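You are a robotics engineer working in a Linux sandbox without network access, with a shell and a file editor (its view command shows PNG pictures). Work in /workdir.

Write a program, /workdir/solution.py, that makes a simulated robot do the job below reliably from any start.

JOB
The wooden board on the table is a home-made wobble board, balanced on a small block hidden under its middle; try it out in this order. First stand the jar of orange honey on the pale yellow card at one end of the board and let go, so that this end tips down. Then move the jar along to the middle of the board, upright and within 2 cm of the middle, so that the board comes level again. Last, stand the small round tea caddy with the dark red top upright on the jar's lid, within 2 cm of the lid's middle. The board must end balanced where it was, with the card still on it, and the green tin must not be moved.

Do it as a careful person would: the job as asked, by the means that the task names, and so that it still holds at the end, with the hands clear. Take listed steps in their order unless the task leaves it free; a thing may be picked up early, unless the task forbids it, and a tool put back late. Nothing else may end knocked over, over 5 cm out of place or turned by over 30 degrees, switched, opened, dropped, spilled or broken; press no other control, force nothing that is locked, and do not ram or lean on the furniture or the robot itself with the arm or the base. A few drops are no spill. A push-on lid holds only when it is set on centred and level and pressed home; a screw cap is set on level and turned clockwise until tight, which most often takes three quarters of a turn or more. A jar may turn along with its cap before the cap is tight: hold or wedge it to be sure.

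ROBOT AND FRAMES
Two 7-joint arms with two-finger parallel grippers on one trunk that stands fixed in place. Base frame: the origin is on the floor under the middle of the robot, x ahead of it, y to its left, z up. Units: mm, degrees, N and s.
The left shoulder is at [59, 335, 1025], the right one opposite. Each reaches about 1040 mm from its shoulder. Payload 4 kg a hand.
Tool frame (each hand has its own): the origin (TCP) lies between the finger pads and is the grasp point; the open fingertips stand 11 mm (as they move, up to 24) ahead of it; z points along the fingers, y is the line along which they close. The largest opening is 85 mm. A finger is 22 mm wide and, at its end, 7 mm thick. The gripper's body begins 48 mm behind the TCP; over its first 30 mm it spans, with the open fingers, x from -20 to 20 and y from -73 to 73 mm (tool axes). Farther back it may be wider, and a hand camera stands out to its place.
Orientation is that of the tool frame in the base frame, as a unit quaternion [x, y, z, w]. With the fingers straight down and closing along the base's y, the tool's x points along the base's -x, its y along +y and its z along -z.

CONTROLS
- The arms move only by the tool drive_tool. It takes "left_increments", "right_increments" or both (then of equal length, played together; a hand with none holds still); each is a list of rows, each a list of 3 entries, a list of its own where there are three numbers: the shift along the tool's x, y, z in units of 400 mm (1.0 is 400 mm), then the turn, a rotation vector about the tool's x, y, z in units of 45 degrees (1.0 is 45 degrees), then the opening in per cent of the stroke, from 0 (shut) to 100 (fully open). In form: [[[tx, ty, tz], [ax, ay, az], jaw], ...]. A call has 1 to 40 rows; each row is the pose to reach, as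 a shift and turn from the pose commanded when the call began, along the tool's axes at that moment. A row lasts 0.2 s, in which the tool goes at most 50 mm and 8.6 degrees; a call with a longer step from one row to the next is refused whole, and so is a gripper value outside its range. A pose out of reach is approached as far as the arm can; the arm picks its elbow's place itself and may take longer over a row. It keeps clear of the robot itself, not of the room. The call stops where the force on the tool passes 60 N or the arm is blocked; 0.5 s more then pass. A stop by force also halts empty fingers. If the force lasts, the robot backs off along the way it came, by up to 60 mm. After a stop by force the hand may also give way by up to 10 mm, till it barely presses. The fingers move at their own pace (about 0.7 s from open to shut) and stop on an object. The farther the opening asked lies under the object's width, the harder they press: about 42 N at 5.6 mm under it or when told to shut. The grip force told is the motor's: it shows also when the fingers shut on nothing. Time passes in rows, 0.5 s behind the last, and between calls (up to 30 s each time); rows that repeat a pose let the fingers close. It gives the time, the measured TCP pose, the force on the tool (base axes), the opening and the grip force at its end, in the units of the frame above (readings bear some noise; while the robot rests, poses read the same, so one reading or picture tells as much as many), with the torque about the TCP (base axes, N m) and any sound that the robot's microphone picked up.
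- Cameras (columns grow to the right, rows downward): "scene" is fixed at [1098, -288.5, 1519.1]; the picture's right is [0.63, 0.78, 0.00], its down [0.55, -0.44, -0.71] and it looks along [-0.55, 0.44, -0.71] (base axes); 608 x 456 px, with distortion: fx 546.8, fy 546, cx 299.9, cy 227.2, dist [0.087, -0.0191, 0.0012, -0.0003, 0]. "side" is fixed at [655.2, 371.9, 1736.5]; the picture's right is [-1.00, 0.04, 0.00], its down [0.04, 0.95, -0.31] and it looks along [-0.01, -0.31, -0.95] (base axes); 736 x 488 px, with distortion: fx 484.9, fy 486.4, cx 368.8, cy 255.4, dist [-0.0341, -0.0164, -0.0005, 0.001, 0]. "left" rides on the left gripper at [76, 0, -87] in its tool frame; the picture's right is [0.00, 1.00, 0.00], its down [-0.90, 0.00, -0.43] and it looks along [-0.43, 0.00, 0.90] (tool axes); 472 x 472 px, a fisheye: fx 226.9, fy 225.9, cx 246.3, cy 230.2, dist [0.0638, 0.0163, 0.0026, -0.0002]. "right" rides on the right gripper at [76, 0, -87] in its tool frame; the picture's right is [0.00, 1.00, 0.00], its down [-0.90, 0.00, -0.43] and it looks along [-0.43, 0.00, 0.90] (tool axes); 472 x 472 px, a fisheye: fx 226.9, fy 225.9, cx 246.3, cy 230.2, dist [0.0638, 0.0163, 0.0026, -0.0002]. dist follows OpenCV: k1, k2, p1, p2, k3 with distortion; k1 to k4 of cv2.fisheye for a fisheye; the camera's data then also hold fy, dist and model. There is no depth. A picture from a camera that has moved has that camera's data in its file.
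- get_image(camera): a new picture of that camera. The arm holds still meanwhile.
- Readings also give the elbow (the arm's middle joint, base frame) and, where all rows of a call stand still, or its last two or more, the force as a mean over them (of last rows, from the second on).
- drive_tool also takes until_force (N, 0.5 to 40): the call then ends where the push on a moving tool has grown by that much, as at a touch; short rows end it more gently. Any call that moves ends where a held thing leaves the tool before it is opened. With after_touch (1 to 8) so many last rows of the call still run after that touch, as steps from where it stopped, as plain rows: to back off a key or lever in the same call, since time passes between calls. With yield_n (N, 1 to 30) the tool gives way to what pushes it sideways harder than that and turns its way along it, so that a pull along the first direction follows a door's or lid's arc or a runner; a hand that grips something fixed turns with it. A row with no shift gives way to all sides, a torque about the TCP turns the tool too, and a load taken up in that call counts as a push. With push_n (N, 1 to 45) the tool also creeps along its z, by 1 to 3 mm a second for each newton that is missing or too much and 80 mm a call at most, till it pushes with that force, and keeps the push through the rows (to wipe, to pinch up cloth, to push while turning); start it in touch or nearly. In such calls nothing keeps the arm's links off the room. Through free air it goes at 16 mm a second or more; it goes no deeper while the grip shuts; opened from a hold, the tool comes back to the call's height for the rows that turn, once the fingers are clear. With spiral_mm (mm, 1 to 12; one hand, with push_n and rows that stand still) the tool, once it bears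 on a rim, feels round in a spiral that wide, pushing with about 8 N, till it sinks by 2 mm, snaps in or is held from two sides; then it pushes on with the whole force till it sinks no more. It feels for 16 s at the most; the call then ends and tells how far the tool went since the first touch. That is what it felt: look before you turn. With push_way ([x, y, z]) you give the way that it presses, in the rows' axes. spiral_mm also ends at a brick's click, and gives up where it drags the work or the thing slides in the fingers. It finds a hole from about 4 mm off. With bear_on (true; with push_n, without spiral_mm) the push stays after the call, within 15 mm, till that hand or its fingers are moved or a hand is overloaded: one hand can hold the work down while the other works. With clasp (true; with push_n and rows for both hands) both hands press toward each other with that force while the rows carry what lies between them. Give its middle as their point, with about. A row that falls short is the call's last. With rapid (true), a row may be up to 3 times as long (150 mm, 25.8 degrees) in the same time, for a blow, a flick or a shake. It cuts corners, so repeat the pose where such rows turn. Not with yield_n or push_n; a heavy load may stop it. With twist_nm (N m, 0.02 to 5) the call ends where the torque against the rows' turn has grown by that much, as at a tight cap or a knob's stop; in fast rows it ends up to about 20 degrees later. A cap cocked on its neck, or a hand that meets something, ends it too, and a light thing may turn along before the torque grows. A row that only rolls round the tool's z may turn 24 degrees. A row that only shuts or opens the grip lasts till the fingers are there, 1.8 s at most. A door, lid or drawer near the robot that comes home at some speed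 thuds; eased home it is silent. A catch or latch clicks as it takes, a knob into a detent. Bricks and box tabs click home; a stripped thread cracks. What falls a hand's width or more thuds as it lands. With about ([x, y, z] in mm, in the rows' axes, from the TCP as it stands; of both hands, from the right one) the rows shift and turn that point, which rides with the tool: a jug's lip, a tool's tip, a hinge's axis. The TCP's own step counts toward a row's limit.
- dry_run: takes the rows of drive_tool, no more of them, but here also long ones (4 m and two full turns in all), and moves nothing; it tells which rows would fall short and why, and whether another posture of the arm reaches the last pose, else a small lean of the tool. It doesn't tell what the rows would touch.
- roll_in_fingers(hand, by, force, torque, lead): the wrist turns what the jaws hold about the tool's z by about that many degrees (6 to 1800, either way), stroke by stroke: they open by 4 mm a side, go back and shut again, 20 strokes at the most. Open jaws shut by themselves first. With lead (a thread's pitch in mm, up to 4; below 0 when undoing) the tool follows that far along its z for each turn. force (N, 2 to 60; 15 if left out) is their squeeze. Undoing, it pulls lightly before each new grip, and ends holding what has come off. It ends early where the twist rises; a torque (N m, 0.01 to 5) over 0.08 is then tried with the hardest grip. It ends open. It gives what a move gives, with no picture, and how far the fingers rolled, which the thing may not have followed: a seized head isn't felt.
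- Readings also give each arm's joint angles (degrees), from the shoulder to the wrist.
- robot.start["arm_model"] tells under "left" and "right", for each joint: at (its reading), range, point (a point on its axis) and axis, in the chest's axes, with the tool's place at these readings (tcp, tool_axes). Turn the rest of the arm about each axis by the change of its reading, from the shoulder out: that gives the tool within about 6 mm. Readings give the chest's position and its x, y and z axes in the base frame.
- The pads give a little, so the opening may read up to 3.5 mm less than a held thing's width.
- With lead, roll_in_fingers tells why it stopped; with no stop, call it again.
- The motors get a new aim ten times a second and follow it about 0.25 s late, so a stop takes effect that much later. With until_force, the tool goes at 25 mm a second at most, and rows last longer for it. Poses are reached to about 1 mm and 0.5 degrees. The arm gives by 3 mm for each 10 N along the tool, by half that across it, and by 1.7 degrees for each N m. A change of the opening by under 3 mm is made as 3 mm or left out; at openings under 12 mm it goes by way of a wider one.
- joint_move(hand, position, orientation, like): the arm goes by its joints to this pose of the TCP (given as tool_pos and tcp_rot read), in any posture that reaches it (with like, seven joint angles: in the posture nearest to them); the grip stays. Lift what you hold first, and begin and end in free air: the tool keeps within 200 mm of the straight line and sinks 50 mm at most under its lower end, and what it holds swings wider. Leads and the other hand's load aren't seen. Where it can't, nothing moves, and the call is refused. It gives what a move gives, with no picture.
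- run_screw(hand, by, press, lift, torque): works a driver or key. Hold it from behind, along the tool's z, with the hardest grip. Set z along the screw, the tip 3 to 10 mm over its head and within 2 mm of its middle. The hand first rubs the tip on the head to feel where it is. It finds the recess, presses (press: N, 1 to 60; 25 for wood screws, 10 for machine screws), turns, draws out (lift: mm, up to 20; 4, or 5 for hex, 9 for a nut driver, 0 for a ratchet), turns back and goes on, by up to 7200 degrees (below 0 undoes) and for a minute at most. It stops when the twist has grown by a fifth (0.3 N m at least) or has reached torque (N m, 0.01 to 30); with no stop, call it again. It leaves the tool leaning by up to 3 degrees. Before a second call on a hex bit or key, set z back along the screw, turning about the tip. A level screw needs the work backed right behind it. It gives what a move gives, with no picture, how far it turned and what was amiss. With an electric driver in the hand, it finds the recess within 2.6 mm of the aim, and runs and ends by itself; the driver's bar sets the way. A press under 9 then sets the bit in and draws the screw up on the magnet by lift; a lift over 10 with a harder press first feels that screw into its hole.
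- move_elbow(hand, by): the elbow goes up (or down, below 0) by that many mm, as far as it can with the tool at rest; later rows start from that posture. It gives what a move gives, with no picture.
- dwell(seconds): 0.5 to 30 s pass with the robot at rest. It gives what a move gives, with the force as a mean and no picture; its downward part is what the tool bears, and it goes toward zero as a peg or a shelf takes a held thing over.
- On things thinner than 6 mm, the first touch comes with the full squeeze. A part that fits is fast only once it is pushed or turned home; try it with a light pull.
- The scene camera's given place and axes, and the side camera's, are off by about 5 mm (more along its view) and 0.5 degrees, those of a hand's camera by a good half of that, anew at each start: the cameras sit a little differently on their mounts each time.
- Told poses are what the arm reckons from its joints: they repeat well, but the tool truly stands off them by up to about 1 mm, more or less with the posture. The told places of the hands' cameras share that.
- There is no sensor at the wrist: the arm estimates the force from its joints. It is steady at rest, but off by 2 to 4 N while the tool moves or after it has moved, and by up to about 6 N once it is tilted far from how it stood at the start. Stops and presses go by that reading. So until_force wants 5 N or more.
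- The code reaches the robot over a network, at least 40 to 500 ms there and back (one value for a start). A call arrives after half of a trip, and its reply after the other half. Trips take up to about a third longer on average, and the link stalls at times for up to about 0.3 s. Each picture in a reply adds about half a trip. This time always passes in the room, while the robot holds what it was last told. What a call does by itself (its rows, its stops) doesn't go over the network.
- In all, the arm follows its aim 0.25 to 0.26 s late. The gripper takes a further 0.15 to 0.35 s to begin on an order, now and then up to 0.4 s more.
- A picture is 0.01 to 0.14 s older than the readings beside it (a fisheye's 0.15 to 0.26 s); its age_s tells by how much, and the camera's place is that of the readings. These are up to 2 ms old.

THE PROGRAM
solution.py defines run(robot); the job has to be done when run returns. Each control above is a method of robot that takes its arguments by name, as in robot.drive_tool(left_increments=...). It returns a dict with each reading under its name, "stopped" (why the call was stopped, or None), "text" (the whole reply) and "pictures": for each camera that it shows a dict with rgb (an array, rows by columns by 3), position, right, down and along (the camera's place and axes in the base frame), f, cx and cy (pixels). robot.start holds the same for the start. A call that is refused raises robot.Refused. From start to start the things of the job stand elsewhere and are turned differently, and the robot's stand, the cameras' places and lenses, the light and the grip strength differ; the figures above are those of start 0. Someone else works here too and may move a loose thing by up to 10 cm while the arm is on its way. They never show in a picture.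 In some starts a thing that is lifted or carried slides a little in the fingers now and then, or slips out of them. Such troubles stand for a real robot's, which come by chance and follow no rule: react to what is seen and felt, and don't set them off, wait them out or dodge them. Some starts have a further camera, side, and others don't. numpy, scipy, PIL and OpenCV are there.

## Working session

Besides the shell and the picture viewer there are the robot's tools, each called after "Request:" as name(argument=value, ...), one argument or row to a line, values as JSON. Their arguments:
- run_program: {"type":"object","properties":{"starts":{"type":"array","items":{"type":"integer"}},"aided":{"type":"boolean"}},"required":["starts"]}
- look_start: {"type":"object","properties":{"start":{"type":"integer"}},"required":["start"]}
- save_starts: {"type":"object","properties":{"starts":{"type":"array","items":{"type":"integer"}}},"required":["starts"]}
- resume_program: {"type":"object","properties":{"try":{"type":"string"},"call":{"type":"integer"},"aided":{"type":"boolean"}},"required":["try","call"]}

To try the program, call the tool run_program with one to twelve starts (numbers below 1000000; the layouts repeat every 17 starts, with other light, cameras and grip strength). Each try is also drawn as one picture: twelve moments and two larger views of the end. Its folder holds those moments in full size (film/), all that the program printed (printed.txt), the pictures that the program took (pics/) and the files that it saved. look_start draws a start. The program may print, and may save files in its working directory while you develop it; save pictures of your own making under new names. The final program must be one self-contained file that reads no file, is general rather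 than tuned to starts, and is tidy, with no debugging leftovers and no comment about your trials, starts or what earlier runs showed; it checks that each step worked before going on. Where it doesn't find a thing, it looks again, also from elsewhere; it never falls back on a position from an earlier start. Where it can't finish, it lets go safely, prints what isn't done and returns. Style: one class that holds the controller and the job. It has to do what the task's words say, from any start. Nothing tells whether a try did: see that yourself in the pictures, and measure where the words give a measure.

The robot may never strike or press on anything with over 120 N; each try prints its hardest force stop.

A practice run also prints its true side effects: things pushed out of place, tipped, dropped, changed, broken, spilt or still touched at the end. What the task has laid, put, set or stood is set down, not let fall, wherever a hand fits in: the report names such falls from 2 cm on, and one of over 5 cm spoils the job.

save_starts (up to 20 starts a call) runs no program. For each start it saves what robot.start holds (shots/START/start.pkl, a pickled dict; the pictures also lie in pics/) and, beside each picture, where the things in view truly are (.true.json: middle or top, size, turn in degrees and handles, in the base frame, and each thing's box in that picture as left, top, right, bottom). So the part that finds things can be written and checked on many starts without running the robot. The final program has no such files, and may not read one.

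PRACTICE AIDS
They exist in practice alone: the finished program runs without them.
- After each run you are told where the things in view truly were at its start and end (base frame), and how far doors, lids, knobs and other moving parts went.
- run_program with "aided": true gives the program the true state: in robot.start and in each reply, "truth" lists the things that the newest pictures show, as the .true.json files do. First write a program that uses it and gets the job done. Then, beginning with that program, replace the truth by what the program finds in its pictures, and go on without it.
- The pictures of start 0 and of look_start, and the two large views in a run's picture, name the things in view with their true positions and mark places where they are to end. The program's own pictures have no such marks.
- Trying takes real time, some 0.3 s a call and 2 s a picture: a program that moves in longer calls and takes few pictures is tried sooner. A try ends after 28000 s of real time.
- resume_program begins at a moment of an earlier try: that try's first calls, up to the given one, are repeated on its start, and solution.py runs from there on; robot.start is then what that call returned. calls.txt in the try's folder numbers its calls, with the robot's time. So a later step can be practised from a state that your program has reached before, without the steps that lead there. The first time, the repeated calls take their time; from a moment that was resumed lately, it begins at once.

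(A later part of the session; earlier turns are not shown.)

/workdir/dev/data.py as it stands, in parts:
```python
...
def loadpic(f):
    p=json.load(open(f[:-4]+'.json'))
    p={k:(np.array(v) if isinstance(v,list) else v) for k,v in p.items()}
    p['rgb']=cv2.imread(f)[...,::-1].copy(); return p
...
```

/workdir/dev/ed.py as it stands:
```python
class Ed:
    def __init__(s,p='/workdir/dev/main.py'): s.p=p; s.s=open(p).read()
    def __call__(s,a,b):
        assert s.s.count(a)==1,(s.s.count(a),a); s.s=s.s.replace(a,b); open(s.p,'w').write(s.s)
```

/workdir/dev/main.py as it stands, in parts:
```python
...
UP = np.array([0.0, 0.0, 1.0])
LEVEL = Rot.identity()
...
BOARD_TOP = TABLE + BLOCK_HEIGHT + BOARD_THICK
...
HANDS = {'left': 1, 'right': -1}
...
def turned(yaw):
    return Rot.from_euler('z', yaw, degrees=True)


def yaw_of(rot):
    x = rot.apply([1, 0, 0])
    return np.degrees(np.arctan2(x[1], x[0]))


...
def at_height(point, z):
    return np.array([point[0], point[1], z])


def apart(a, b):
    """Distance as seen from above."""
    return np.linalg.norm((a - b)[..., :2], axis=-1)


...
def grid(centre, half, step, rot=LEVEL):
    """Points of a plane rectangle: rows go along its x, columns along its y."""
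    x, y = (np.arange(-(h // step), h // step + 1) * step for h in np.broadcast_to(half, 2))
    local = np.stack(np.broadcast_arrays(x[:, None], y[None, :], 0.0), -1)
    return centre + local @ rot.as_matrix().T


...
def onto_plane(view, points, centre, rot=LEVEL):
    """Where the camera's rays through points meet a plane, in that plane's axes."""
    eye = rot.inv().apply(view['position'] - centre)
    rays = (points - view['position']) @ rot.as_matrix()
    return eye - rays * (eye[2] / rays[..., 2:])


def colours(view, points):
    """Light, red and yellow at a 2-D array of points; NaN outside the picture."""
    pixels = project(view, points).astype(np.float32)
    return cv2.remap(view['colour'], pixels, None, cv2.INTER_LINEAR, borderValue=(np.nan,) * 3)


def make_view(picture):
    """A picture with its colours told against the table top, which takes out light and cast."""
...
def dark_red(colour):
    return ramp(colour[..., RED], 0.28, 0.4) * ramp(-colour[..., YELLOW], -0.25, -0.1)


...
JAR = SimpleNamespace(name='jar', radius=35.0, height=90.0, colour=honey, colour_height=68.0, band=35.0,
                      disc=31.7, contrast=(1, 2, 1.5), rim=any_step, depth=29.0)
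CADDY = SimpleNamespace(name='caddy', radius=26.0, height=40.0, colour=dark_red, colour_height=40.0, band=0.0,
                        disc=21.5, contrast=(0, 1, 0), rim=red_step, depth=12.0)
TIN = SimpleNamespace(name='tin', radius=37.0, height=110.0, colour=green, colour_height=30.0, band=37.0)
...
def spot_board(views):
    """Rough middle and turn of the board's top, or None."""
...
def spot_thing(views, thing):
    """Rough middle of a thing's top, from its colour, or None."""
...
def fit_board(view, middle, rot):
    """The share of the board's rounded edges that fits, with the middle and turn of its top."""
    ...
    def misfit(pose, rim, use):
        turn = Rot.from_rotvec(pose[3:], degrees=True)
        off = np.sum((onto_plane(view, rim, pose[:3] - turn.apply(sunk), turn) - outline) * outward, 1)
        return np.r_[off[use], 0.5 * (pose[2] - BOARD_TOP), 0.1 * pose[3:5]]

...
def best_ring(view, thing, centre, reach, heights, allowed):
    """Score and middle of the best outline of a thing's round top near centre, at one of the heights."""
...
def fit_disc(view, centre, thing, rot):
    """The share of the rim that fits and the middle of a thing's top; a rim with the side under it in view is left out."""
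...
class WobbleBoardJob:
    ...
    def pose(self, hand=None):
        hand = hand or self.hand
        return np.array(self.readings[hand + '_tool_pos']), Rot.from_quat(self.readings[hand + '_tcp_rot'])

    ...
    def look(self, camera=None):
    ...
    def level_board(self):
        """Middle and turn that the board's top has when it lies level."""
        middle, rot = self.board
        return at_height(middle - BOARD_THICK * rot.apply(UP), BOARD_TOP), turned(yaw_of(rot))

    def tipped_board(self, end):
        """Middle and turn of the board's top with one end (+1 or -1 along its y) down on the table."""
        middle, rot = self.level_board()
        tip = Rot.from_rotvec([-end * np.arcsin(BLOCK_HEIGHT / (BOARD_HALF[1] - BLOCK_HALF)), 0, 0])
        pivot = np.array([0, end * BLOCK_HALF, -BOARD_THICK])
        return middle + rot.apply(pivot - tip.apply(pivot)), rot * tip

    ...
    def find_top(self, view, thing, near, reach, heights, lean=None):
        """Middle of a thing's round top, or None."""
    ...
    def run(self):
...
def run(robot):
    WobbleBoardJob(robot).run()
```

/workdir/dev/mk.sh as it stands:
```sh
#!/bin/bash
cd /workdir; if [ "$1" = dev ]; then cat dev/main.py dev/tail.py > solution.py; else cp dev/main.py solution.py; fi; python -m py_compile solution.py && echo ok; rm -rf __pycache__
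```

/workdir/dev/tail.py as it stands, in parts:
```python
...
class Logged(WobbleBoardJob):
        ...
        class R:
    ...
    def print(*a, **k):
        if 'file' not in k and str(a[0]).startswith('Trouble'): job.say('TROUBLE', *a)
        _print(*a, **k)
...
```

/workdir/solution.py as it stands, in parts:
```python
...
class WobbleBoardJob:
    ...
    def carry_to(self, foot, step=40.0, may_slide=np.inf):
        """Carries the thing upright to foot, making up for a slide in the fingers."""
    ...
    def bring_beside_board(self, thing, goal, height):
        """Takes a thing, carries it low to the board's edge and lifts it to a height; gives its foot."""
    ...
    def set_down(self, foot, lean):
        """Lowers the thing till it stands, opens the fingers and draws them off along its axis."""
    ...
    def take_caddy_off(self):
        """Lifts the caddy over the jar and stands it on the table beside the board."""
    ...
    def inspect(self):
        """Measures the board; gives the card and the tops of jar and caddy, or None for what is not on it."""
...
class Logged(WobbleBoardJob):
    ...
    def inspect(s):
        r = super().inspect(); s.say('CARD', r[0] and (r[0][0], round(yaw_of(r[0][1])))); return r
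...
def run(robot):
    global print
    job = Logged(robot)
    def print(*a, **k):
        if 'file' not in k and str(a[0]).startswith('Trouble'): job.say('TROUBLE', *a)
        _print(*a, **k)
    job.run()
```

```bash
cd /workdir; python dev/summ.py runs/012_*; for s in 63 66; do echo; grep -B6 -A9 TROUBLE runs/012_start$s/out.txt | cut -c1-190; done
```

```text
58: card(2,-2) lev 43 | mid 5 lid 1 z889 tilt 0/0 moved 1/1 | looks 4 | 
59: card(-3,-1) lev 66 | mid 1 lid 3 z888 tilt 0/1 moved 1/7 | looks 4 | 
60: card(2,2) lev 42 | mid 4 lid 3 z889 tilt 0/0 moved 1/1 | looks 4 | 
61: card(-2,1) lev 80 | mid 2 lid 1 z888 tilt 0/0 moved 1/0 | looks 4 | 
62: card(2,0) lev 37 | mid 4 lid 3 z888 tilt 0/2 moved 0/0 | looks 4 | 
63: card(-10,1) lev 54 | mid 3 lid 5 z888 tilt 0/2 moved 2/6 | looks 5 | T@74.2 the jar sits askew in the
64: card(-1,2) lev 81 | mid 3 lid 4 z888 tilt 0/0 moved 0/1 | looks 4 | 
65: card(5,-8) lev 35 | mid 1 lid 4 z889 tilt 0/0 moved 1/1 | looks 4 | 
66: card(-3,-12) lev 43 | mid 1 lid 1 z889 tilt 0/1 moved 1/0 | looks 5 | T@36.0 the jar sits askew in the
67: card(-1,-4) lev 75 | mid 2 lid 3 z888 tilt 0/0 moved 0/0 | looks 4 | 
68: card(1,-3) lev 48 | mid 2 lid 4 z889 tilt 0/0 moved 1/1 | looks 4 | 
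69: card(-0,8) lev 31 | mid 3 lid 2 z889 tilt 0/0 moved 0/0 | looks 4 | 

  70.0 r feel_down [813.3 -10.7 831.8] w 85.2 0.2 F [0.0, 0.0, 0.4] 
  70.0     see#25 jar [813.7 -13.7 864.4] err [ 1.7 -4.7  1.4] tilt 7 
  72.0 r set_jaw [813.4 -10.8 832. ] w 69.9 33.9 F [0.0, 0.0, 0.8] 
  72.0     see#26 jar [814.  -14.4 864.5] err [ 2.  -4.4  1.5] tilt 7 
  74.2 r carry_to [814.1  -2.1 842.7] w 69.9 33.9 F [0.6, 0.3, -4.0] 
  74.2     see#27 jar None  true [813.  -3. 874.]
  74.2 TROUBLE Trouble: the jar sits askew in the fingers.
  77.0 r feel_down [813.3  -6.9 834. ] w 69.9 33.9 F [1.1, -1.3, -0.3] stopped in row 9 (right 
  79.0 r feel_down [813.5  -6.8 832.8] w 69.9 33.9 F [1.2, -1.0, -0.5] stopped in row 6 (right 
  80.5 r set_jaw [813.9  -5.7 832. ] w 85.2 0.0 F [0.3, -0.5, 0.2] 
  81.8 r set_down [813.2 -13.  890.2] w 85.2 0.2 F [1.1, -1.7, -0.6] 
  82.9 r rise [812.7 -12.8 959.7] w 85.2 0.0 F [1.0, -0.7, -0.5] 
  85.0 r travel [702.   10.1 969.5] w 85.2 0.1 F [0.8, 0.2, -1.1] 
  85.0 BOARD [781.5  53.2 780.5] [ 7.1 -0.8  2.8] ([780.0, 52.0, 772.0], -177.0, 7)
  85.0     see#28 jar [811.2  -8.2 869. ] err [-1.8 -2.2  6. ] tilt 7 
  85.0 CARD (array([ 40., -52.,  -0.]), 21)

  33.2 r carry_to [ 756.4 -161.   848. ] w 69.0 31.7 F [-0.7, 0.0, -4.5] 
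  33.2     see#15 jar [ 757.5 -161.4  877.5] err [ 0.5 -0.4  0.5] tilt 1 
  34.7 r carry_to [ 755.9 -139.8  846.6] w 69.0 31.7 F [0.0, -1.1, -1.4] 
  34.7     see#16 jar [ 756.8 -140.8  875.9] err [ 0.8 -0.8  0.9] tilt 0 
  36.0 r carry_to [ 756.1 -122.9  846.5] w 69.0 31.8 F [0.9, -1.1, -2.2] 
  36.0     see#17 jar None  true [ 756. -122.  876.]
  36.0 TROUBLE Trouble: the jar sits askew in the fingers.
  37.2 r let_go [ 756.4 -122.   850.1] w 69.0 31.9 F [-1.3, 0.1, -3.7] 
  38.6 r let_go [ 755.6 -179.8  849.1] w 69.0 31.6 F [0.2, -0.2, -4.2] 
  43.8 r feel_down [ 757.  -181.1  811.4] w 69.0 31.9 F [0.7, -0.1, -1.6] stopped in row 23 (right
  45.2 r set_jaw [ 757.2 -181.   811.5] w 85.0 0.1 F [0.9, -0.3, 0.7] 
  46.4 r set_down [ 756.5 -180.4  870.3] w 85.0 0.0 F [0.9, -0.8, -1.0] 
  47.6 r rise [ 755.9 -181.3  959.9] w 85.0 0.1 F [1.3, 0.1, -0.5] 
  49.8 r travel [698.6 -38.9 969.6] w 85.0 0.2 F [0.1, 0.1, 1.1] 
  49.8 BOARD [779.7  -1.7 779.7] [-0.4  0.3 -0.2] ([780.0, 0.0, 771.0], 180.0, 0)
  49.8     see#18 jar [ 755.  -176.1  848.2] err [-2.   4.9  8.2] tilt 0 
```

```bash
cd /workdir/dev; cat e5.py | head -40; cat show.py; cat > e10.py <<'EOF'
import glob,sys,json
import data
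from main import *
np.set_printoptions(precision=1,suppress=True)
for d,ns in (('012_start63',(25,26,27)),('012_start66',(15,16,17))):
    L=data.run('../runs/'+d)
    for n in ns:
        l=L[n-1]; T=l['truth']; h=l['cam']
        v=make_view(data.loadpic(l['file'])); rot=Rot.from_quat(l['st'][h+'_tcp_rot']); v['position']+=rot.apply(l['off'])
        lid=np.array(T['jar']['centre'])+45*UP
        sc,top=best_ring(v,JAR,lid,25,lid[2]-np.arange(-3,45,3),lambda p:True)
        sh,t2=fit_disc(v,top,JAR,LEVEL)
        red=cv2.blur(dark_red(colours(v,grid(lid,30,1.0))),(25,25))[30,30]
        print(d,n,l['tag'],round(sc,2),top-lid,round(sh,2),t2-lid,red)
EOF
python e10.py; cd ..; python dev/show.py runs/012_start66 15 16 17
```

```text
import sys,time,glob; sys.path.insert(0,'dev')
from data import run,loadpic
from main import *
from data import run
np.set_printoptions(precision=2,suppress=True,linewidth=160)
rng=np.random.default_rng(0); res={}
for d in sorted(glob.glob('runs/009_*')+glob.glob('runs/008_*')):
    for n,l in enumerate(run(d)):
        h=l['cam']
        if h not in HANDS or l['tag'] not in('view_board','reach_round'): continue
        v=make_view(loadpic(l['file'])); R=Rot.from_quat(l['st'][h+'_tcp_rot']); v['position']+=R.apply(l['off'])
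        T=l['truth']; tops={k:np.array(o['centre'])+UP*o['size'][2]/2 for k,o in T.items()}
        for th in(JAR,CADDY):
            if th.name=='jar' and tops['caddy'][2]>880: continue
            floors=[TABLE,BOARD_TOP-8,BOARD_TOP]+[BOARD_TOP+90]*(th is CADDY)
            hs=[f+th.height for f in floors if f+th.height<v['position'][2]-50]
            if not hs: continue
            near=at_height(v['position'],hs[0]); t=tops[th.name]
            for pos in(0,1):
                if pos and apart(t,near)>150: continue
                def allowed(p):
                    red=cv2.blur(dark_red(colours(v,p)),(25,25)); ok=((red>.3)==(th is CADDY))
                    if 'tin' in tops: ok&=apart(p,tops['tin'])>45
                    return ok&((apart(p,t)>60) if not pos else True)
                sc,c=best_ring(v,near,200 if l['tag']=='view_board' else 130,th.disc,hs,allowed)
                sh,c2=fit_disc(v,c,th,LEVEL)
                inside=np.nanmean(lit(colours(v,grid(c2,th.disc*.7,2))))
                res.setdefault((th.name,l['tag'],pos),[]).append((sc,sh,inside,c2[2]-c[2],apart(c2,t),d[5:],n+1))
for k,r in sorted(res.items()):
    a=np.array([x[:5] for x in r]); print(k,len(r)); print(np.percentile(a,[0,5,50,95,100],axis=0).T)
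    if k[2]==0: print([ (np.array(x[:5]),*x[5:]) for x in r if x[0]>.35 and x[1]>.6][:6])
    else: print([ (np.array(x[:5]),*x[5:]) for x in r if x[0]<.5 or x[1]<.75 or x[4]>10][:6])
import sys,glob,os; sys.path.insert(0,'dev')
import cv2; from sheet import sheet
d=sys.argv[1]; fs=[f for f in sorted(glob.glob(d+'/pics/*.png')) if not os.path.basename(f).startswith('000_')]
ims=[]
for k in sys.argv[2:]:
    im=cv2.imread(fs[int(k)-1])[...,::-1].copy(); cv2.putText(im,k,(5,25),0,.8,(255,0,0),2); ims.append(im)
sheet(ims,min(4,len(ims)),'dev/v1.png')
012_start63 25 reach_round 0.62 [ 1. -4.  0.] 0.61 [ 3.3 -2.5  3.1] 0.0
012_start63 26 check_hold 0.63 [ 1. -3.  0.] 0.6 [ 2.  -2.8  2. ] 0.0
012_start63 27 check_hold 0.62 [1. 1. 0.] 0.61 [3.3 2.  2.2] 0.0
012_start66 15 check_hold 0.71 [1. 0. 0.] 0.76 [ 0.5 -0.4  0.6] 0.0
012_start66 16 check_hold 0.7 [ 1. -1.  0.] 0.75 [ 0.8 -0.7  0.9] 0.0
012_start66 17 check_hold 0.68 [ 0.3 -0.2 -3. ] 0.79 [ 1.  -0.3  0.6] 0.0
```

View /workdir/dev/v1.png

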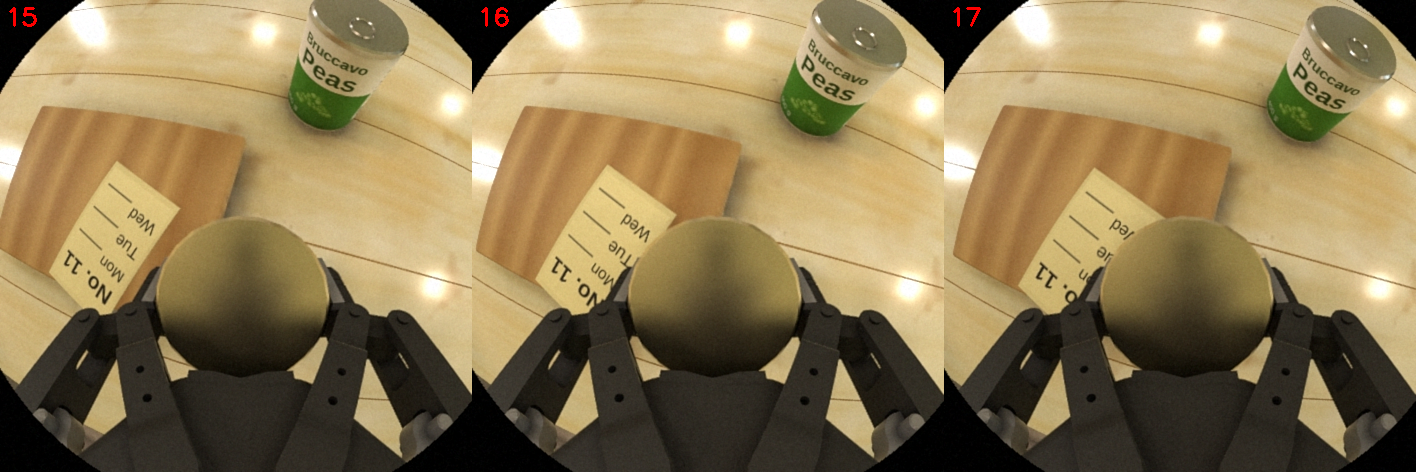

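```bash
cd /workdir/dev; cat > e10.py <<'EOF'
import glob,sys,json,re
import data
from main import *
np.set_printoptions(precision=1,suppress=True)
for d,n,prev in (('012_start63',27,[814,-14.4,864.5]),('012_start66',17,[756.8,-140.8,875.9])):
    L=data.run('../runs/'+d)
    l0=L[n-2]; l=L[n-1]; T=l['truth']; h=l['cam']
    p0=np.array(l0['st'][h+'_tool_pos']); r0=Rot.from_quat(l0['st'][h+'_tcp_rot'])
    v=make_view(data.loadpic(l['file'])); rot=Rot.from_quat(l['st'][h+'_tcp_rot']); v['position']+=rot.apply(l['off'])
    ex=l['st'][h+'_tool_pos']+rot.apply(r0.inv().apply(prev-p0))
    lid=np.array(T['jar']['centre'])+45*UP
    print(d,'expected err',ex-lid, 'cam height',v['position'][2]-lid[2])
    for dz in np.arange(-3,16,1.5):
        sc,top=best_ring(v,JAR,ex,25,[ex[2]-dz],lambda p:True)
        sh,t2=fit_disc(v,top,JAR,LEVEL)
        print('  ',dz,round(sc,2),top-lid,round(sh,2),t2-lid)
EOF
python e10.py; cd ..; python dev/show.py runs/012_start63 25 26 27
```

```text
012_start63 expected err [2.  1.2 1.4] cam height 79.31373460341604
   -3.0 0.5 [7.5 4.4 4.4] 0.58 [6.  2.8 4.3]
   -1.5 0.51 [7.2 4.3 2.9] 0.53 [6.  3.3 4. ]
   0.0 0.57 [2.  1.2 1.4] 0.6 [3.3 2.1 2.3]
   1.5 0.62 [ 1.6  1.  -0.1] 0.65 [3.1 1.9 2. ]
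   3.0 0.62 [ 1.2  0.9 -1.6] 0.64 [3.1 1.9 2. ]
   4.5 0.59 [ 1.9  1.8 -3.1] 0.62 [3.5 2.2 2.5]
   6.0 0.55 [ 1.5  2.7 -4.6] 0.65 [2.2 1.5 1.4]
   7.5 0.52 [ 1.2  2.6 -6.1] 0.65 [2.1 1.4 1.3]
   9.0 0.48 [ 3.1 -2.  -7.6] 0.64 [ 5.4  1.  -1.4]
   10.5 0.49 [ 2.8 -2.2 -9.1] 0.61 [ 5.4  0.9 -1.7]
   12.0 0.49 [  2.4  -3.5 -10.6] 0.53 [ 2.8 -2.8 -8. ]
   13.5 0.49 [  4.5  -2.5 -12.1] 0.6 [ 5.5  0.8 -1.7]
   15.0 0.5 [  4.2  -2.7 -13.6] 0.53 [ 2.9 -3.  -8. ]
012_start66 expected err [ 1.  -1.6 -0.2] cam height 81.01653809411516
   -3.0 0.47 [ 0.8 -0.4  2.8] 0.79 [ 1.  -0.3  0.6]
   -1.5 0.59 [ 0.4 -0.5  1.3] 0.81 [ 1.  -0.3  0.7]
   0.0 0.68 [ 1.  -0.6 -0.2] 0.81 [ 1.  -0.3  0.7]
   1.5 0.71 [ 0.7 -0.7 -1.7] 0.81 [ 1.  -0.3  0.7]
   3.0 0.68 [ 0.3 -0.8 -3.2] 0.81 [ 1.  -0.3  0.6]
   4.5 0.6 [-0.1 -0.8 -4.7] 0.81 [ 1.  -0.3  0.6]
   6.0 0.5 [-0.4 -2.  -6.2] 0.78 [ 1.  -0.3  0.7]
   7.5 0.46 [ 0.3 -3.2 -7.7] 0.82 [ 1.  -0.3  0.6]
   9.0 0.44 [-0.  -4.4 -9.2] 0.78 [ 1.  -0.4  0.6]
   10.5 0.42 [  0.7  -4.6 -10.7] 0.76 [ 1.  -0.4  0.5]
   12.0 0.42 [  1.6  -4.7 -12.2] 0.62 [ 0.7 -3.  -4.3]
   13.5 0.43 [  2.4  -4.9 -13.7] 0.49 [  1.8  -5.7 -10.4]
   15.0 0.44 [  2.1  -6.2 -15.2] 0.56 [  2.1  -6.5 -12.4]
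```

View /workdir/dev/v1.png

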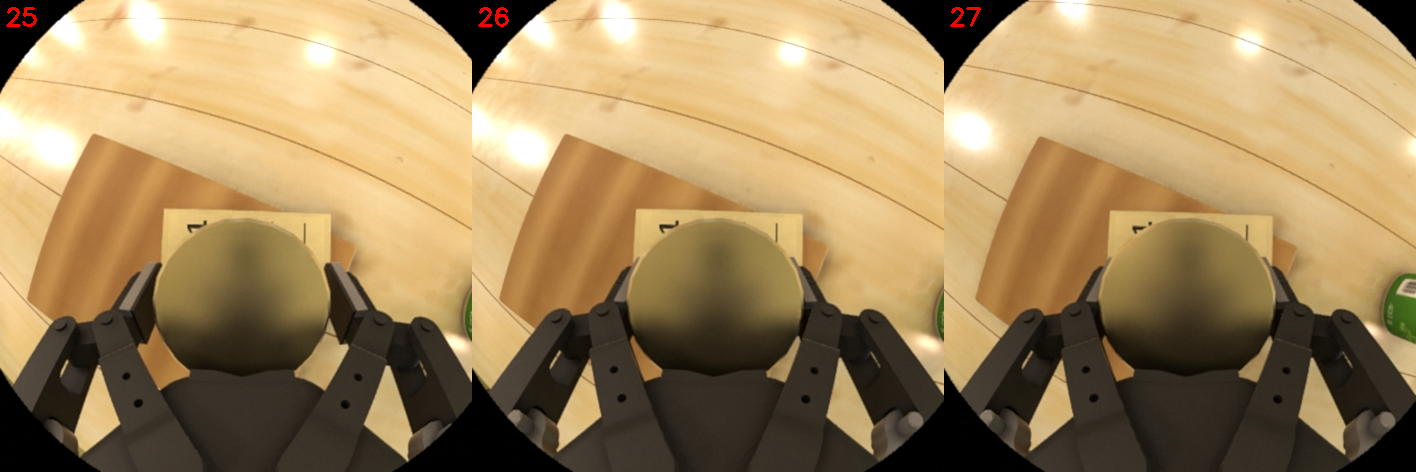

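```bash
cd /workdir/dev; cat > e11.py <<'EOF'
import glob,sys,json,re
import data
from main import *
np.set_printoptions(precision=0,suppress=True)
for d in sorted(sum((glob.glob(f'../runs/{a}_*') for a in sys.argv[1:]),[])):
    L=data.run(d); S=[l for l in L if l['tag'] in('search','<listcomp>')][:4]
    V=[]
    for l in S:
        v=make_view(data.loadpic(l['file'])); h=l['cam']
        if h in HANDS: v['position']+=Rot.from_quat(l['st'][h+'_tcp_rot']).apply(l['off'])
        V.append(v)
    T=L[-1]['truth']; T0=S[-1]['truth']
    o=d.split('start')[1]+':'
    for th in (JAR,CADDY,TIN):
        t=spot_thing(V,th); tt=(T0.get(th.name) or T.get(th.name))
        o+=' %s'%('None' if t is None else '?%s'%t if tt is None else round(apart(t,np.array(tt['centre']))))
    print(o,end=' | ')
EOF
python e11.py 012 011
```

```text
46: 1 9 8 | 47: 9 7 14 | 48: 12 6 9 | 49: 5 5 5 | 50: 8 4 9 | 51: 12 2 9 | 52: 11 1 12 | 53: 4 6 3 | 54: 13 10 8 | 55: 8 2 10 | 56: 4 4 12 | 57: 7 9 5 | 58: 7 5 6 | 59: 8 6 8 | 60: 3 1 8 | 61: 6 4 9 | 62: 11 2 12 | 63: 3 5 12 | 64: 1 9 14 | 65: 3 2 11 | 66: 5 5 11 | 67: 10 4 20 | 68: 2 2 9 | 69: 8 1 11 | 
```

```bash
cd /workdir/dev; cat > e10.py <<'EOF'
import glob,sys,json,re
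import data
from main import *
np.set_printoptions(precision=1,suppress=True)
for d,n,prev in (('012_start63',27,[814,-14.4,864.5]),('012_start66',17,[756.8,-140.8,875.9])):
    L=data.run('../runs/'+d)
    l0=L[n-2]; l=L[n-1]; T=l['truth']; h=l['cam']
    p0=np.array(l0['st'][h+'_tool_pos']); r0=Rot.from_quat(l0['st'][h+'_tcp_rot'])
    v=make_view(data.loadpic(l['file'])); rot=Rot.from_quat(l['st'][h+'_tcp_rot']); v['position']+=rot.apply(l['off'])
    ex=l['st'][h+'_tool_pos']+rot.apply(r0.inv().apply(prev-p0))
    lid=np.array(T['jar']['centre'])+45*UP
    def allowed(places):
        red = cv2.blur(dark_red(colours(v, places)), (25, 25)); return red<=0.3
    print(d)
    for dz in np.arange(-3,45,3):
        sc,top=best_ring(v,JAR,ex,25,[ex[2]-dz],allowed)
        sh,t2=fit_disc(v,top,JAR,LEVEL)
        print('  ',dz,round(sc,2),top-lid,round(sh,2),t2-lid)
EOF
python e10.py
```

```text
012_start63
   -3 0.5 [7.5 4.4 4.4] 0.58 [6.  2.8 4.3]
   0 0.57 [2.  1.2 1.4] 0.6 [3.3 2.1 2.3]
   3 0.62 [ 1.2  0.9 -1.6] 0.64 [3.1 1.9 2. ]
   6 0.55 [ 1.5  2.7 -4.6] 0.65 [2.2 1.5 1.4]
   9 0.48 [ 3.1 -2.  -7.6] 0.64 [ 5.4  1.  -1.4]
   12 0.49 [  2.4  -3.5 -10.6] 0.53 [ 2.8 -2.8 -8. ]
   15 0.5 [  4.2  -2.7 -13.6] 0.53 [ 2.9 -3.  -8. ]
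   18 0.5 [  3.7  -4.4 -16.6] 0.53 [ 2.9 -3.6 -8.8]
   21 0.49 [  3.1  -6.  -19.6] 0.43 [  3.5  -6.1 -12.7]
   24 0.47 [  3.9  -6.5 -22.6] 0.54 [  4.2  -5.6 -16. ]
   27 0.44 [  3.3  -8.3 -25.6] 0.5 [  4.5  -6.8 -18.5]
   30 0.42 [  2.8 -10.2 -28.6] 0.5 [  4.4  -7.  -18.7]
   33 0.39 [  3.7 -12.2 -31.6] 0.47 [  4.5  -7.4 -19.2]
   36 0.38 [  3.3 -12.7 -34.6] 0.42 [  4.7  -7.4 -20.7]
   39 0.36 [  5.8 -13.3 -37.6] 0.39 [  4.8  -7.3 -20.9]
   42 0.35 [  6.9 -13.9 -40.6] 0.29 [  7.8 -14.9 -39.9]
012_start66
   -3 0.47 [ 0.8 -0.4  2.8] 0.79 [ 1.  -0.3  0.6]
   0 0.68 [ 1.  -0.6 -0.2] 0.81 [ 1.  -0.3  0.7]
   3 0.68 [ 0.3 -0.8 -3.2] 0.81 [ 1.  -0.3  0.6]
   6 0.5 [-0.4 -2.  -6.2] 0.78 [ 1.  -0.3  0.7]
   9 0.44 [-0.  -4.4 -9.2] 0.78 [ 1.  -0.4  0.6]
   12 0.42 [  1.6  -4.7 -12.2] 0.62 [ 0.7 -3.  -4.3]
   15 0.44 [  2.1  -6.2 -15.2] 0.56 [  2.1  -6.5 -12.4]
   18 0.46 [  1.6  -7.7 -18.2] 0.49 [  1.5  -8.1 -14.5]
   21 0.46 [  1.   -9.4 -21.2] 0.58 [  1.3  -8.5 -15.1]
   24 0.44 [  1.7  -9.8 -24.2] 0.56 [  1.7  -9.8 -19.2]
   27 0.41 [  1.2 -11.5 -27.2] 0.56 [  2.2 -10.4 -21.4]
   30 0.38 [ -0.7 -13.3 -30.2] 0.54 [  2.1 -10.9 -21.9]
   33 0.35 [  1.5 -13.8 -33.2] 0.62 [  2.7 -13.  -27.3]
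   36 0.34 [  2.4 -14.2 -36.2] 0.56 [  4.  -13.8 -32.4]
   39 0.33 [  2.  -16.2 -39.2] 0.5 [  3.8 -15.4 -35. ]
   42 0.31 [  3.  -16.7 -42.2] 0.47 [  3.6 -16.9 -37.7]
```

```bash
cd /workdir/dev; cat > e10.py <<'EOF'
import glob,sys,json,re
import data
from main import *
np.set_printoptions(precision=1,suppress=True)
rng=np.random.default_rng(0)
for d,n,prev in (('012_start63',27,[814,-14.4,864.5]),('012_start66',17,[756.8,-140.8,875.9])):
    L=data.run('../runs/'+d)
    l0=L[n-2]; l=L[n-1]; T=l['truth']; h=l['cam']
    p0=np.array(l0['st'][h+'_tool_pos']); r0=Rot.from_quat(l0['st'][h+'_tcp_rot'])
    v=make_view(data.loadpic(l['file'])); rot=Rot.from_quat(l['st'][h+'_tcp_rot']); v['position']+=rot.apply(l['off'])
    ex=l['st'][h+'_tool_pos']+rot.apply(r0.inv().apply(prev-p0))
    lid=np.array(T['jar']['centre'])+45*UP
    bad=[]
    for k in range(300):
        e=ex+rng.normal(0,.3,3)
        sc,top=best_ring(v,JAR,e,25,e[2]-np.arange(-3,7,3),lambda p:True)
        sh,t2=fit_disc(v,top,JAR,LEVEL)
        if sc+sh<1.05: bad.append((round(sc,2),top-lid,round(sh,2),t2-lid))
    print(d,len(bad),bad[:3])
EOF
python e10.py
```

```text
012_start63 1 [(np.float32(0.62), array([ 1. ,  1.1, -2. ]), 0.0, array([-3.1, 29.5, 79.3]))]
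012_start66 0 []
```

```bash
cd /workdir/dev; python - <<'EOF'
from ed import Ed
rep=Ed()
rep('''        fit = least_squares(lambda c: np.linalg.norm(onto_plane(view, rim, c, rot), axis=1) - thing.disc,
                            centre, loss='cauchy', f_scale=0.7)
        centre = fit.x
''','''        fit = least_squares(lambda by: np.linalg.norm(onto_plane(view, rim, centre + by, rot), axis=1) - thing.disc,
                            np.zeros(3), loss='cauchy', f_scale=0.7)
        centre = centre + fit.x
''')
rep('''    def misfit(pose, rim, use):
        turn = Rot.from_rotvec(pose[3:], degrees=True)
        off = np.sum((onto_plane(view, rim, pose[:3] - turn.apply(sunk), turn) - outline) * outward, 1)
        return np.r_[off[use], 0.5 * (pose[2] - BOARD_TOP), 0.1 * pose[3:5]]

''','''    def misfit(change):
        place, angles = np.split(pose + change, 2)
        turn = Rot.from_rotvec(angles, degrees=True)
        off = np.sum((onto_plane(view, rim, place - turn.apply(sunk), turn) - outline) * outward, 1)
        return np.r_[off[use], 0.5 * (place[2] - BOARD_TOP), 0.1 * angles[:2]]

''')
rep('''        fit = least_squares(misfit, np.r_[middle, rot.as_rotvec(degrees=True)], args=(rim, use),
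                            loss='cauchy', f_scale=span / 4)
        middle, rot = fit.x[:3], Rot.from_rotvec(fit.x[3:], degrees=True)
''','''        pose = np.r_[middle, rot.as_rotvec(degrees=True)]
        fit = least_squares(misfit, np.zeros(6), loss='cauchy', f_scale=span / 4)
        middle, rot = middle + fit.x[:3], Rot.from_rotvec(pose[3:] + fit.x[3:], degrees=True)
''')
EOF
sed -i 's/range(300)/range(1000)/' e10.py; python e10.py
cat > e12.py <<'EOF'
import glob,sys,json,re,time
import data, main, main_v1
from main import *
np.set_printoptions(precision=1,suppress=True)
rng=np.random.default_rng(0); R={0:[],1:[]}; D={0:[],1:[]}
for d in sorted(sum((glob.glob(f'../runs/{a}_*') for a in sys.argv[1:]),[])):
    for l in data.run(d):
        h=l['cam']
        if l['tag'] not in('view_board','check_hold'): continue
        v=make_view(data.loadpic(l['file'])); v['position']+=Rot.from_quat(l['st'][h+'_tcp_rot']).apply(l['off']); T=l['truth']
        if l['tag']=='view_board':
            rot=Rot.from_rotvec([6.8*(T['board']['tilt']>3),0,0],degrees=True); top=np.array(T['board']['centre'])+rot.apply([0,0,7])
            J=WobbleBoardJob.__new__(WobbleBoardJob); J.board=(at_height(top+rng.normal(0,7,3),778),turned(rng.normal(0,3)))
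            for k,M in enumerate((main_v1,main)):
                t=time.process_time()
                q,m,r=max((M.fit_board(v,*g) for g in (J.level_board(),J.tipped_board(1),J.tipped_board(-1))),key=lambda f:f[0])
                R[k].append((q,apart(m,top),np.degrees(np.linalg.norm(r.apply(UP)-rot.apply(UP))),time.process_time()-t))
        else:
            th=min((JAR,CADDY),key=lambda t:apart(np.array(T[t.name]['centre']),np.array(l['st'][h+'_tool_pos'])))
            if T[th.name]['tilt']>2: continue
            lid=np.array(T[th.name]['centre'])+UP*th.height/2; e=lid+rng.normal(0,1,3)
            sc,top=best_ring(v,th,e,25,e[2]-np.arange(-3,7,3),lambda p:True)
            for k,M in enumerate((main_v1,main)):
                sh,t2=M.fit_disc(v,top,th,LEVEL); D[k].append((sc+sh,apart(t2,lid),abs(t2[2]-lid[2])))
np.set_printoptions(precision=2)
for k in(0,1): print(np.percentile(R[k],[0,5,50,95,100],axis=0).T); print(np.percentile(D[k],[0,5,50,95,100],axis=0).T)
EOF
python e12.py 011 012
```

```text
012_start63 0 []
012_start66 0 []
[[0.68 0.72 0.82 0.93 0.98]
 [0.22 0.51 1.83 4.08 5.55]
 [0.05 0.18 0.52 1.16 1.41]
 [0.03 0.03 0.04 0.04 0.05]]
[[ 1.27  1.37  1.55  1.95  1.98]
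 [ 0.07  0.31  1.19  2.59 16.47]
 [ 0.01  0.1   0.95  2.48 10.3 ]]
[[0.68 0.72 0.82 0.93 0.98]
 [0.22 0.51 1.83 4.08 5.55]
 [0.05 0.18 0.52 1.16 1.41]
 [0.03 0.04 0.04 0.04 0.05]]
[[ 1.27  1.37  1.55  1.95  1.98]
 [ 0.07  0.31  1.19  2.59 16.47]
 [ 0.01  0.1   0.95  2.48 10.3 ]]
```

```bash
cd /workdir/dev; python - <<'EOF'
from ed import Ed
rep=Ed()
rep('''        view = self.look()
        position, rot = view['tool']
        expected = position + rot.apply(hold.top)
        top = self.find_top(view, hold.thing, expected, 25, expected[2] - np.arange(-3, 45, 3), hold.lean)
        if top is None:
            raise RuntimeError(f'the {hold.thing.name} sits askew in the fingers')
        hold.top = rot.inv().apply(top - position)
        self.tops[hold.thing.name] = top
        return hold.thing.depth - (top - position)[2]
''','''        for _ in range(2):
            view = self.look()
            position, rot = view['tool']
            expected = position + rot.apply(hold.top)
            top = self.find_top(view, hold.thing, expected, 25, expected[2] - np.arange(-3, 45, 3), hold.lean)
            if top is not None:
                hold.top = rot.inv().apply(top - position)
                self.tops[hold.thing.name] = top
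                return hold.thing.depth - (top - position)[2]
        raise RuntimeError(f'the {hold.thing.name} is not seen upright in the fingers')
''')
EOF
cat > e11.py <<'EOF'
import glob,sys,json,re
import data
from main import *
np.set_printoptions(precision=0,suppress=True)
E=[]
for d in sorted(sum((glob.glob(f'../runs/{a}_*') for a in sys.argv[1:]),[])):
    L=data.run(d); S=[l for l in L if l['tag'] in('search','<listcomp>')][:4]
    V=[]
    if 'side' not in [l['cam'] for l in S]: print('NO SIDE',d)
    for l in S:
        if l['cam']=='side': continue
        v=make_view(data.loadpic(l['file'])); h=l['cam']
        if h in HANDS: v['position']+=Rot.from_quat(l['st'][h+'_tcp_rot']).apply(l['off'])
        V.append(v)
    T=L[-1]['truth']; T0=S[-1]['truth']; e=[]
    for th in (JAR,CADDY,TIN):
        t=spot_thing(V,th); tt=(T0.get(th.name) or T.get(th.name))
        e.append(999 if t is None else round(apart(t,np.array(tt['centre']))))
    b=spot_board(V); e+=[999,999] if b is None else [apart(b[0],np.array(T0['board']['centre'])),abs(yaw_of(b[1]))]
    E.append(e)
    if max(e)>25: print(d,e)
print(len(E),np.percentile(E,[50,95,100],axis=0))
EOF
python e11.py 009 010 011 012
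```

```text
44 [[ 8.  5.  9.  6.  0.]
 [19. 14. 19. 14.  0.]
 [24. 18. 25. 22.  0.]]
```

```bash
cd /workdir/dev; cat > inject.py <<'EOF'

class Faulty(Logged):
    n = dict(jar=0, caddy=0, off=0)
    def stand_jar(s, spot, board):
        s.n['jar'] += 1
        if s.n['jar'] == 1: spot, board = np.array([20., 5, 0]), s.level_board()
        if s.n['jar'] == 3: spot = spot + [-22, 4, 0]
        super().stand_jar(spot, board)
    def stand_caddy(s):
        s.n['caddy'] += 1
        if s.n['caddy'] == 1:
            lid = s.tops['jar']; goal = lid + [-12, 14, 0]
            s.bring_beside_board(CADDY, lid, lid[2] + 16); s.carry_to(goal + 16 * UP); s.set_down(goal, LEVEL)
        elif s.n['caddy'] == 2:
            super().stand_caddy(); s.inspect(); s.take_caddy_off()
        elif s.n['caddy'] == 3:
            goal = s.level_board()[0] + [-62, 60, 0]
            s.bring_beside_board(CADDY, goal, goal[2] + 8); s.carry_to(goal + 8 * UP); s.set_down(goal, LEVEL)
        else: super().stand_caddy()
Logged = Faulty
EOF
./mk.sh dev; sed 's/^Logged = Faulty//' inject.py >> ../solution.py; sed -i 's/job = Logged(robot)/job = Faulty(robot)/' ../solution.py; python -m py_compile ../solution.py; rm -rf ../__pycache__
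```

```text
ok
```

Request:
run_program(
  starts=[53,54,58,61],
  aided=true,
)

```text
start 53: the program ran to its end; ended at 267 s after 250 calls; force stops 0; side effects: none; picture: runs/013_start53/film.png
truly, at the start (base frame, mm): sealed jar of orchard honey middle [695.0, -262.0, 795.0], turned 45.0 degrees; time card 11 middle [798.0, -69.0, 778.0], turned 33.0 degrees; bread board middle [780.0, 0.0, 771.0], turned 180.0 degrees; caddy of black tea middle [777.0, 284.0, 770.0], turned -68.0 degrees
truly, at the end (base frame, mm): sealed jar of orchard honey middle [774.0, 6.0, 823.0], turned 50.0 degrees; time card 11 middle [802.0, -65.0, 778.0], turned 37.0 degrees; bread board middle [780.0, 1.0, 771.0], turned -176.0 degrees; caddy of black tea middle [768.0, 1.0, 888.0], turned -70.0 degrees; tin of peas middle [950.0, -401.0, 805.0], turned 180.0 degrees
Trouble: the left hand fell short: stopped in row 3 (left hand): the held thing left the tool; the commanded pose is now the measured one.
Done.

start 54: the program ran to its end; ended at 361 s after 271 calls; force stops 0; side effects: none; picture: runs/013_start54/film.png
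truly, at the start (base frame, mm): sealed jar of orchard honey middle [800.0, -233.0, 795.0], turned -14.0 degrees; time card 11 middle [763.0, 64.0, 778.0], turned 65.0 degrees; bread board middle [780.0, 100.0, 771.0], turned 180.0 degrees; caddy of black tea middle [887.0, 294.0, 770.0], turned -135.0 degrees
truly, at the end (base frame, mm): sealed jar of orchard honey middle [780.0, 101.0, 824.0], turned -28.0 degrees; time card 11 middle [766.0, 64.0, 778.0], turned 66.0 degrees; bread board middle [782.0, 101.0, 771.0], turned -179.0 degrees; caddy of black tea middle [780.0, 103.0, 889.0], turned -134.0 degrees
Done.

start 58: the program ran to its end; ended at 243 s after 226 calls; force stops 0; side effects: none; picture: runs/013_start58/film.png
truly, at the start (base frame, mm): sealed jar of orchard honey middle [611.0, -307.0, 795.0], turned -82.0 degrees; time card 11 middle [771.0, -95.0, 778.0], turned -173.0 degrees; bread board middle [780.0, -50.0, 771.0], turned 180.0 degrees; caddy of black tea middle [582.0, -55.0, 770.0], turned -147.0 degrees; tin of peas middle [883.0, -350.0, 805.0], turned 180.0 degrees
truly, at the end (base frame, mm): sealed jar of orchard honey middle [781.0, -47.0, 824.0], turned -86.0 degrees; time card 11 middle [772.0, -94.0, 778.0], turned -173.0 degrees; bread board middle [781.0, -49.0, 771.0], turned -179.0 degrees; caddy of black tea middle [780.0, -45.0, 889.0], turned -136.0 degrees; tin of peas middle [883.0, -350.0, 805.0], turned 180.0 degrees
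Trouble: the caddy is not in the fingers.
Done.

start 61: the program ran to its end; ended at 321 s after 245 calls; force stops 0; side effects: none; picture: runs/013_start61/film.png
truly, at the start (base frame, mm): sealed jar of orchard honey middle [647.0, -266.0, 795.0], turned 46.0 degrees; time card 11 middle [796.0, -82.0, 778.0], turned -99.0 degrees; bread board middle [780.0, 0.0, 771.0], turned 180.0 degrees; caddy of black tea middle [544.0, 85.0, 770.0], turned 29.0 degrees
truly, at the end (base frame, mm): sealed jar of orchard honey middle [780.0, 0.0, 823.0], turned 52.0 degrees; time card 11 middle [797.0, -82.0, 778.0], turned -99.0 degrees; bread board middle [781.0, 0.0, 771.0], turned 180.0 degrees; caddy of black tea middle [780.0, 1.0, 888.0], turned 24.0 degrees; tin of peas middle [950.0, -392.0, 805.0], turned 180.0 degrees
Done.
```

```bash
cd /workdir; for s in 53 58; do echo; grep -E "NEXT|TROUBLE|SLID" runs/013_start$s/out.txt | sed -e "s/'card.*'caddy'/'caddy'/" -e 's/\.0//g' | cut -c1-150 | uniq -f1; done; grep -B5 -A3 TROUBLE runs/013_start53/out.txt | cut -c1-150;  tail -22 runs/013_start53/out.txt | cut -c1-150
```

```text
  16.2 NEXT the jar has not tipped the board from the card {'jar': ([695, -262, 795], 0), 'caddy': ([777, 284, 770], 0)}
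  55.2 NEXT the jar has not tipped the board from the card {'jar': ([800, 7, 823], 2), 'caddy': ([777, 284, 770], 0)}
  81.6 NEXT the jar does not balance the board in its middle {'jar': ([796, -74, 817], 7), 'caddy': ([777, 284, 770], 0)}
 108.2 NEXT the jar does not balance the board in its middle {'jar': ([756, 6, 823], 1), 'caddy': ([777, 284, 770], 0)}
 128.7 NEXT the caddy is not on the jar {'jar': ([781, 2, 823], 1), 'caddy': ([777, 284, 770], 0)}
 156.2 NEXT the caddy is not in the middle of the lid {'jar': ([781, 2, 823], 1), 'caddy': ([768, 15, 888], 1)}
 201.9 NEXT the caddy is not on the jar {'jar': ([781, 1, 823], 1), 'caddy': ([648, 168, 770], 0)}
 225.2 NEXT the caddy is not in the middle of the lid {'jar': ([776, 8, 823], 2), 'caddy': ([717, 60, 797], 0)}
 237 TROUBLE Trouble: the left hand fell short: stopped in row 3 (left hand): the held thing left the tool; the commanded pose is now the measured one
 240.8 NEXT the caddy is not in the middle of the lid {'jar': ([775, 7, 823], 2), 'caddy': ([716, 62, 797], 0)}
 263.6 NEXT None {'jar': ([774, 6, 823], 1), 'caddy': ([768, 1, 888], 1)}

  17.1 NEXT the jar has not tipped the board from the card {'jar': ([611, -307, 795], 0), 'caddy': ([582, -55, 770], 0)}
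  52.4 NEXT the jar has not tipped the board from the card {'jar': ([799, -42, 824], 0), 'caddy': ([582, -55, 770], 0)}
  78.7 NEXT the jar does not balance the board in its middle {'jar': ([771, -99, 820], 7), 'caddy': ([582, -55, 770], 0)}
 103 NEXT the jar does not balance the board in its middle {'jar': ([756, -44, 823], 0), 'caddy': ([582, -55, 770], 0)}
 126.2 NEXT the caddy is not on the jar {'jar': ([780, -47, 824], 0), 'caddy': ([582, -55, 770], 0)}
 153.9 NEXT the caddy is not in the middle of the lid {'jar': ([781, -47, 824], 0), 'caddy': ([768, -33, 889], 0)}
 196.1 NEXT the caddy is not on the jar {'jar': ([781, -47, 824], 0), 'caddy': ([648, -65, 770], 0)}
 210.4 TROUBLE Trouble: the caddy is not in the fingers.
 216.8 NEXT the caddy is not on the jar {'jar': ([781, -47, 824], 0), 'caddy': ([657, -1, 770], 0)}
 239.5 NEXT None {'jar': ([781, -47, 824], 0), 'caddy': ([780, -45, 889], 0)}
 233.9 l set_jaw [715.2  60.1 805.2] w 50.8 21.7 F [0.0, -0.1, -1.0] 
 233.9     see#94 caddy [715.   60.2 818.5] err [-2.   1.2  1.5] tilt 1 
 235.4 l carry_to [714.8  61.6 812.9] w 50.8 21.6 F [-0.4, -0.5, -1.3] 
 235.4     see#95 caddy [714.5  61.8 826. ] err [-1.5  0.8  1. ] tilt 1 
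 237.0 l carry_to [714.1  62.2 910.1] w 38.0 0.0 F [-1.0, 0.3, 1.4] stopped in row 3 (left h
 237.0 TROUBLE Trouble: the left hand fell short: stopped in row 3 (left hand): the held thing left the tool; the commanded pose is now the measured o
 238.4 l let_go [713.8  62.  960.4] w 38.0 0.0 F [0.2, -0.2, 0.3] 
 240.0 l set_jaw [713.8  62.1 960.2] w 85.3 0.0 F [0.1, 0.0, 0.4] 
 240.8 l travel [697.3  40.2 970.2] w 85.3 0.0 F [0.5, -0.5, 1.1] 
 244.7     see#98 caddy [713.6  62.9 816.8] err [-2.4  0.9 -0.2] tilt 0 
 248.7 l feel_down [714.2  62.8 805.5] w 85.3 0.1 F [-0.4, -0.5, -1.1] 
 248.7     see#99 caddy [714.1  62.9 818.7] err [-1.9  0.9  1.7] tilt 0 
 250.7 l set_jaw [714.1  63.1 805.6] w 50.0 21.9 F [-0.4, -0.2, -1.1] 
 250.7     see#100 caddy [714.3  63.3 818.5] err [-1.7  1.3  1.5] tilt 0 
 252.2 l carry_to [712.6  63.1 812.6] w 50.0 21.3 F [0.9, -0.2, -1.4] 
 252.2     see#101 caddy [712.8  63.1 825.2] err [-1.2  1.1  1.2] tilt 0 
 253.6 l carry_to [711.5  63.7 911.1] w 50.0 22.0 F [-0.4, 1.4, -2.7] 
 253.6     see#102 caddy [712.2  63.3 923.8] err [-1.8  1.3  0.8] tilt 0 
 253.6     see#103 jar [770.9  10.4 873.8] err [-4.1  4.4  5.8] tilt 1 
 255.3 l carry_to [773.    8.5 910.4] w 50.0 21.8 F [0.1, 1.5, -0.5] 
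 255.3     see#104 caddy [773.5   8.9 922.9] err [-1.5  1.9  0.9] tilt 0 
 258.6 l feel_down [773.3   9.  897. ] w 50.0 21.5 F [-1.3, 0.7, 1.4] stopped in row 12 (left 
 260.2 l set_jaw [772.1   8.8 897. ] w 85.3 0.0 F [-0.9, 1.0, 0.5] 
 261.4 l set_down [772.3   9.5 938.7] w 85.3 0.0 F [1.3, 0.2, -0.8] 
 262.2 l rise [772.5   9.6 959.4] w 85.3 0.1 F [0.6, 1.4, -0.9] 
 263.6 l travel [695.9  39.5 970.8] w 85.3 0.0 F [0.7, 1.7, -1.4] 
 263.6 BOARD [779.4   1.4 779.6] [-0.1 -0.6  3.7] ([780.0, 1.0, 771.0], -176.0, 0)
 263.6     see#105 caddy [767.3   3.  909.7] err [-0.7  2.   1.7] tilt 1 
 263.6 CARD (array([ 18., -68.,   0.]), 36)
 263.6 NEXT None {'jar': ([774.0, 6.0, 823.0], 1), 'card': ([802.0, -65.0, 778.0], 0), 'caddy': ([768.0, 1.0, 888.0], 1)}
 267.1 l travel [622.5 339.1 999.2] w 85.3 0.1 F [0.0, 0.0, 0.8] 
```

```bash
cd /workdir; python dev/show.py runs/013_start53 102 104 105; python - <<'EOF'
import json
L=json.load(open('/workdir/runs/013_start53/log.json'))
for n in (99,100,101,102,104,105):
    l=L[n-1]; print(n,l['tag'],l['st']['left_tool_pos'],l['st']['left_tcp_rot'],{k:(o['centre'],o['tilt'],o['yaw']) for k,o in l['truth'].items() if k in('jar','caddy')})
EOF
```

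```text
99 reach_round [714.2, 62.8, 805.5] [0.946, -0.197, 0.253, 0.053] {'jar': ([775.0, 7.0, 823.0], 2, 50.0), 'caddy': ([716.0, 62.0, 797.0], 0, -69.0)}
100 check_hold [714.1, 63.1, 805.6] [0.945, -0.197, 0.254, 0.053] {'jar': ([775.0, 6.0, 823.0], 2, 50.0), 'caddy': ([716.0, 62.0, 797.0], 0, -69.0)}
101 check_hold [712.6, 63.1, 812.6] [0.946, -0.198, 0.253, 0.053] {'jar': ([775.0, 6.0, 823.0], 1, 50.0), 'caddy': ([714.0, 62.0, 804.0], 0, -69.0)}
102 check_hold [711.5, 63.7, 911.1] [0.946, -0.198, 0.253, 0.053] {'jar': ([775.0, 6.0, 823.0], 1, 50.0), 'caddy': ([714.0, 62.0, 903.0], 0, -69.0)}
104 check_hold [773.0, 8.5, 910.4] [0.946, -0.197, 0.253, 0.052] {'jar': ([775.0, 6.0, 823.0], 1, 50.0), 'caddy': ([775.0, 7.0, 902.0], 0, -69.0)}
105 view_board [695.9, 39.5, 970.8] [0.947, -0.21, 0.238, 0.053] {'jar': ([774.0, 6.0, 823.0], 1, 50.0), 'caddy': ([768.0, 1.0, 888.0], 1, -70.0)}
```

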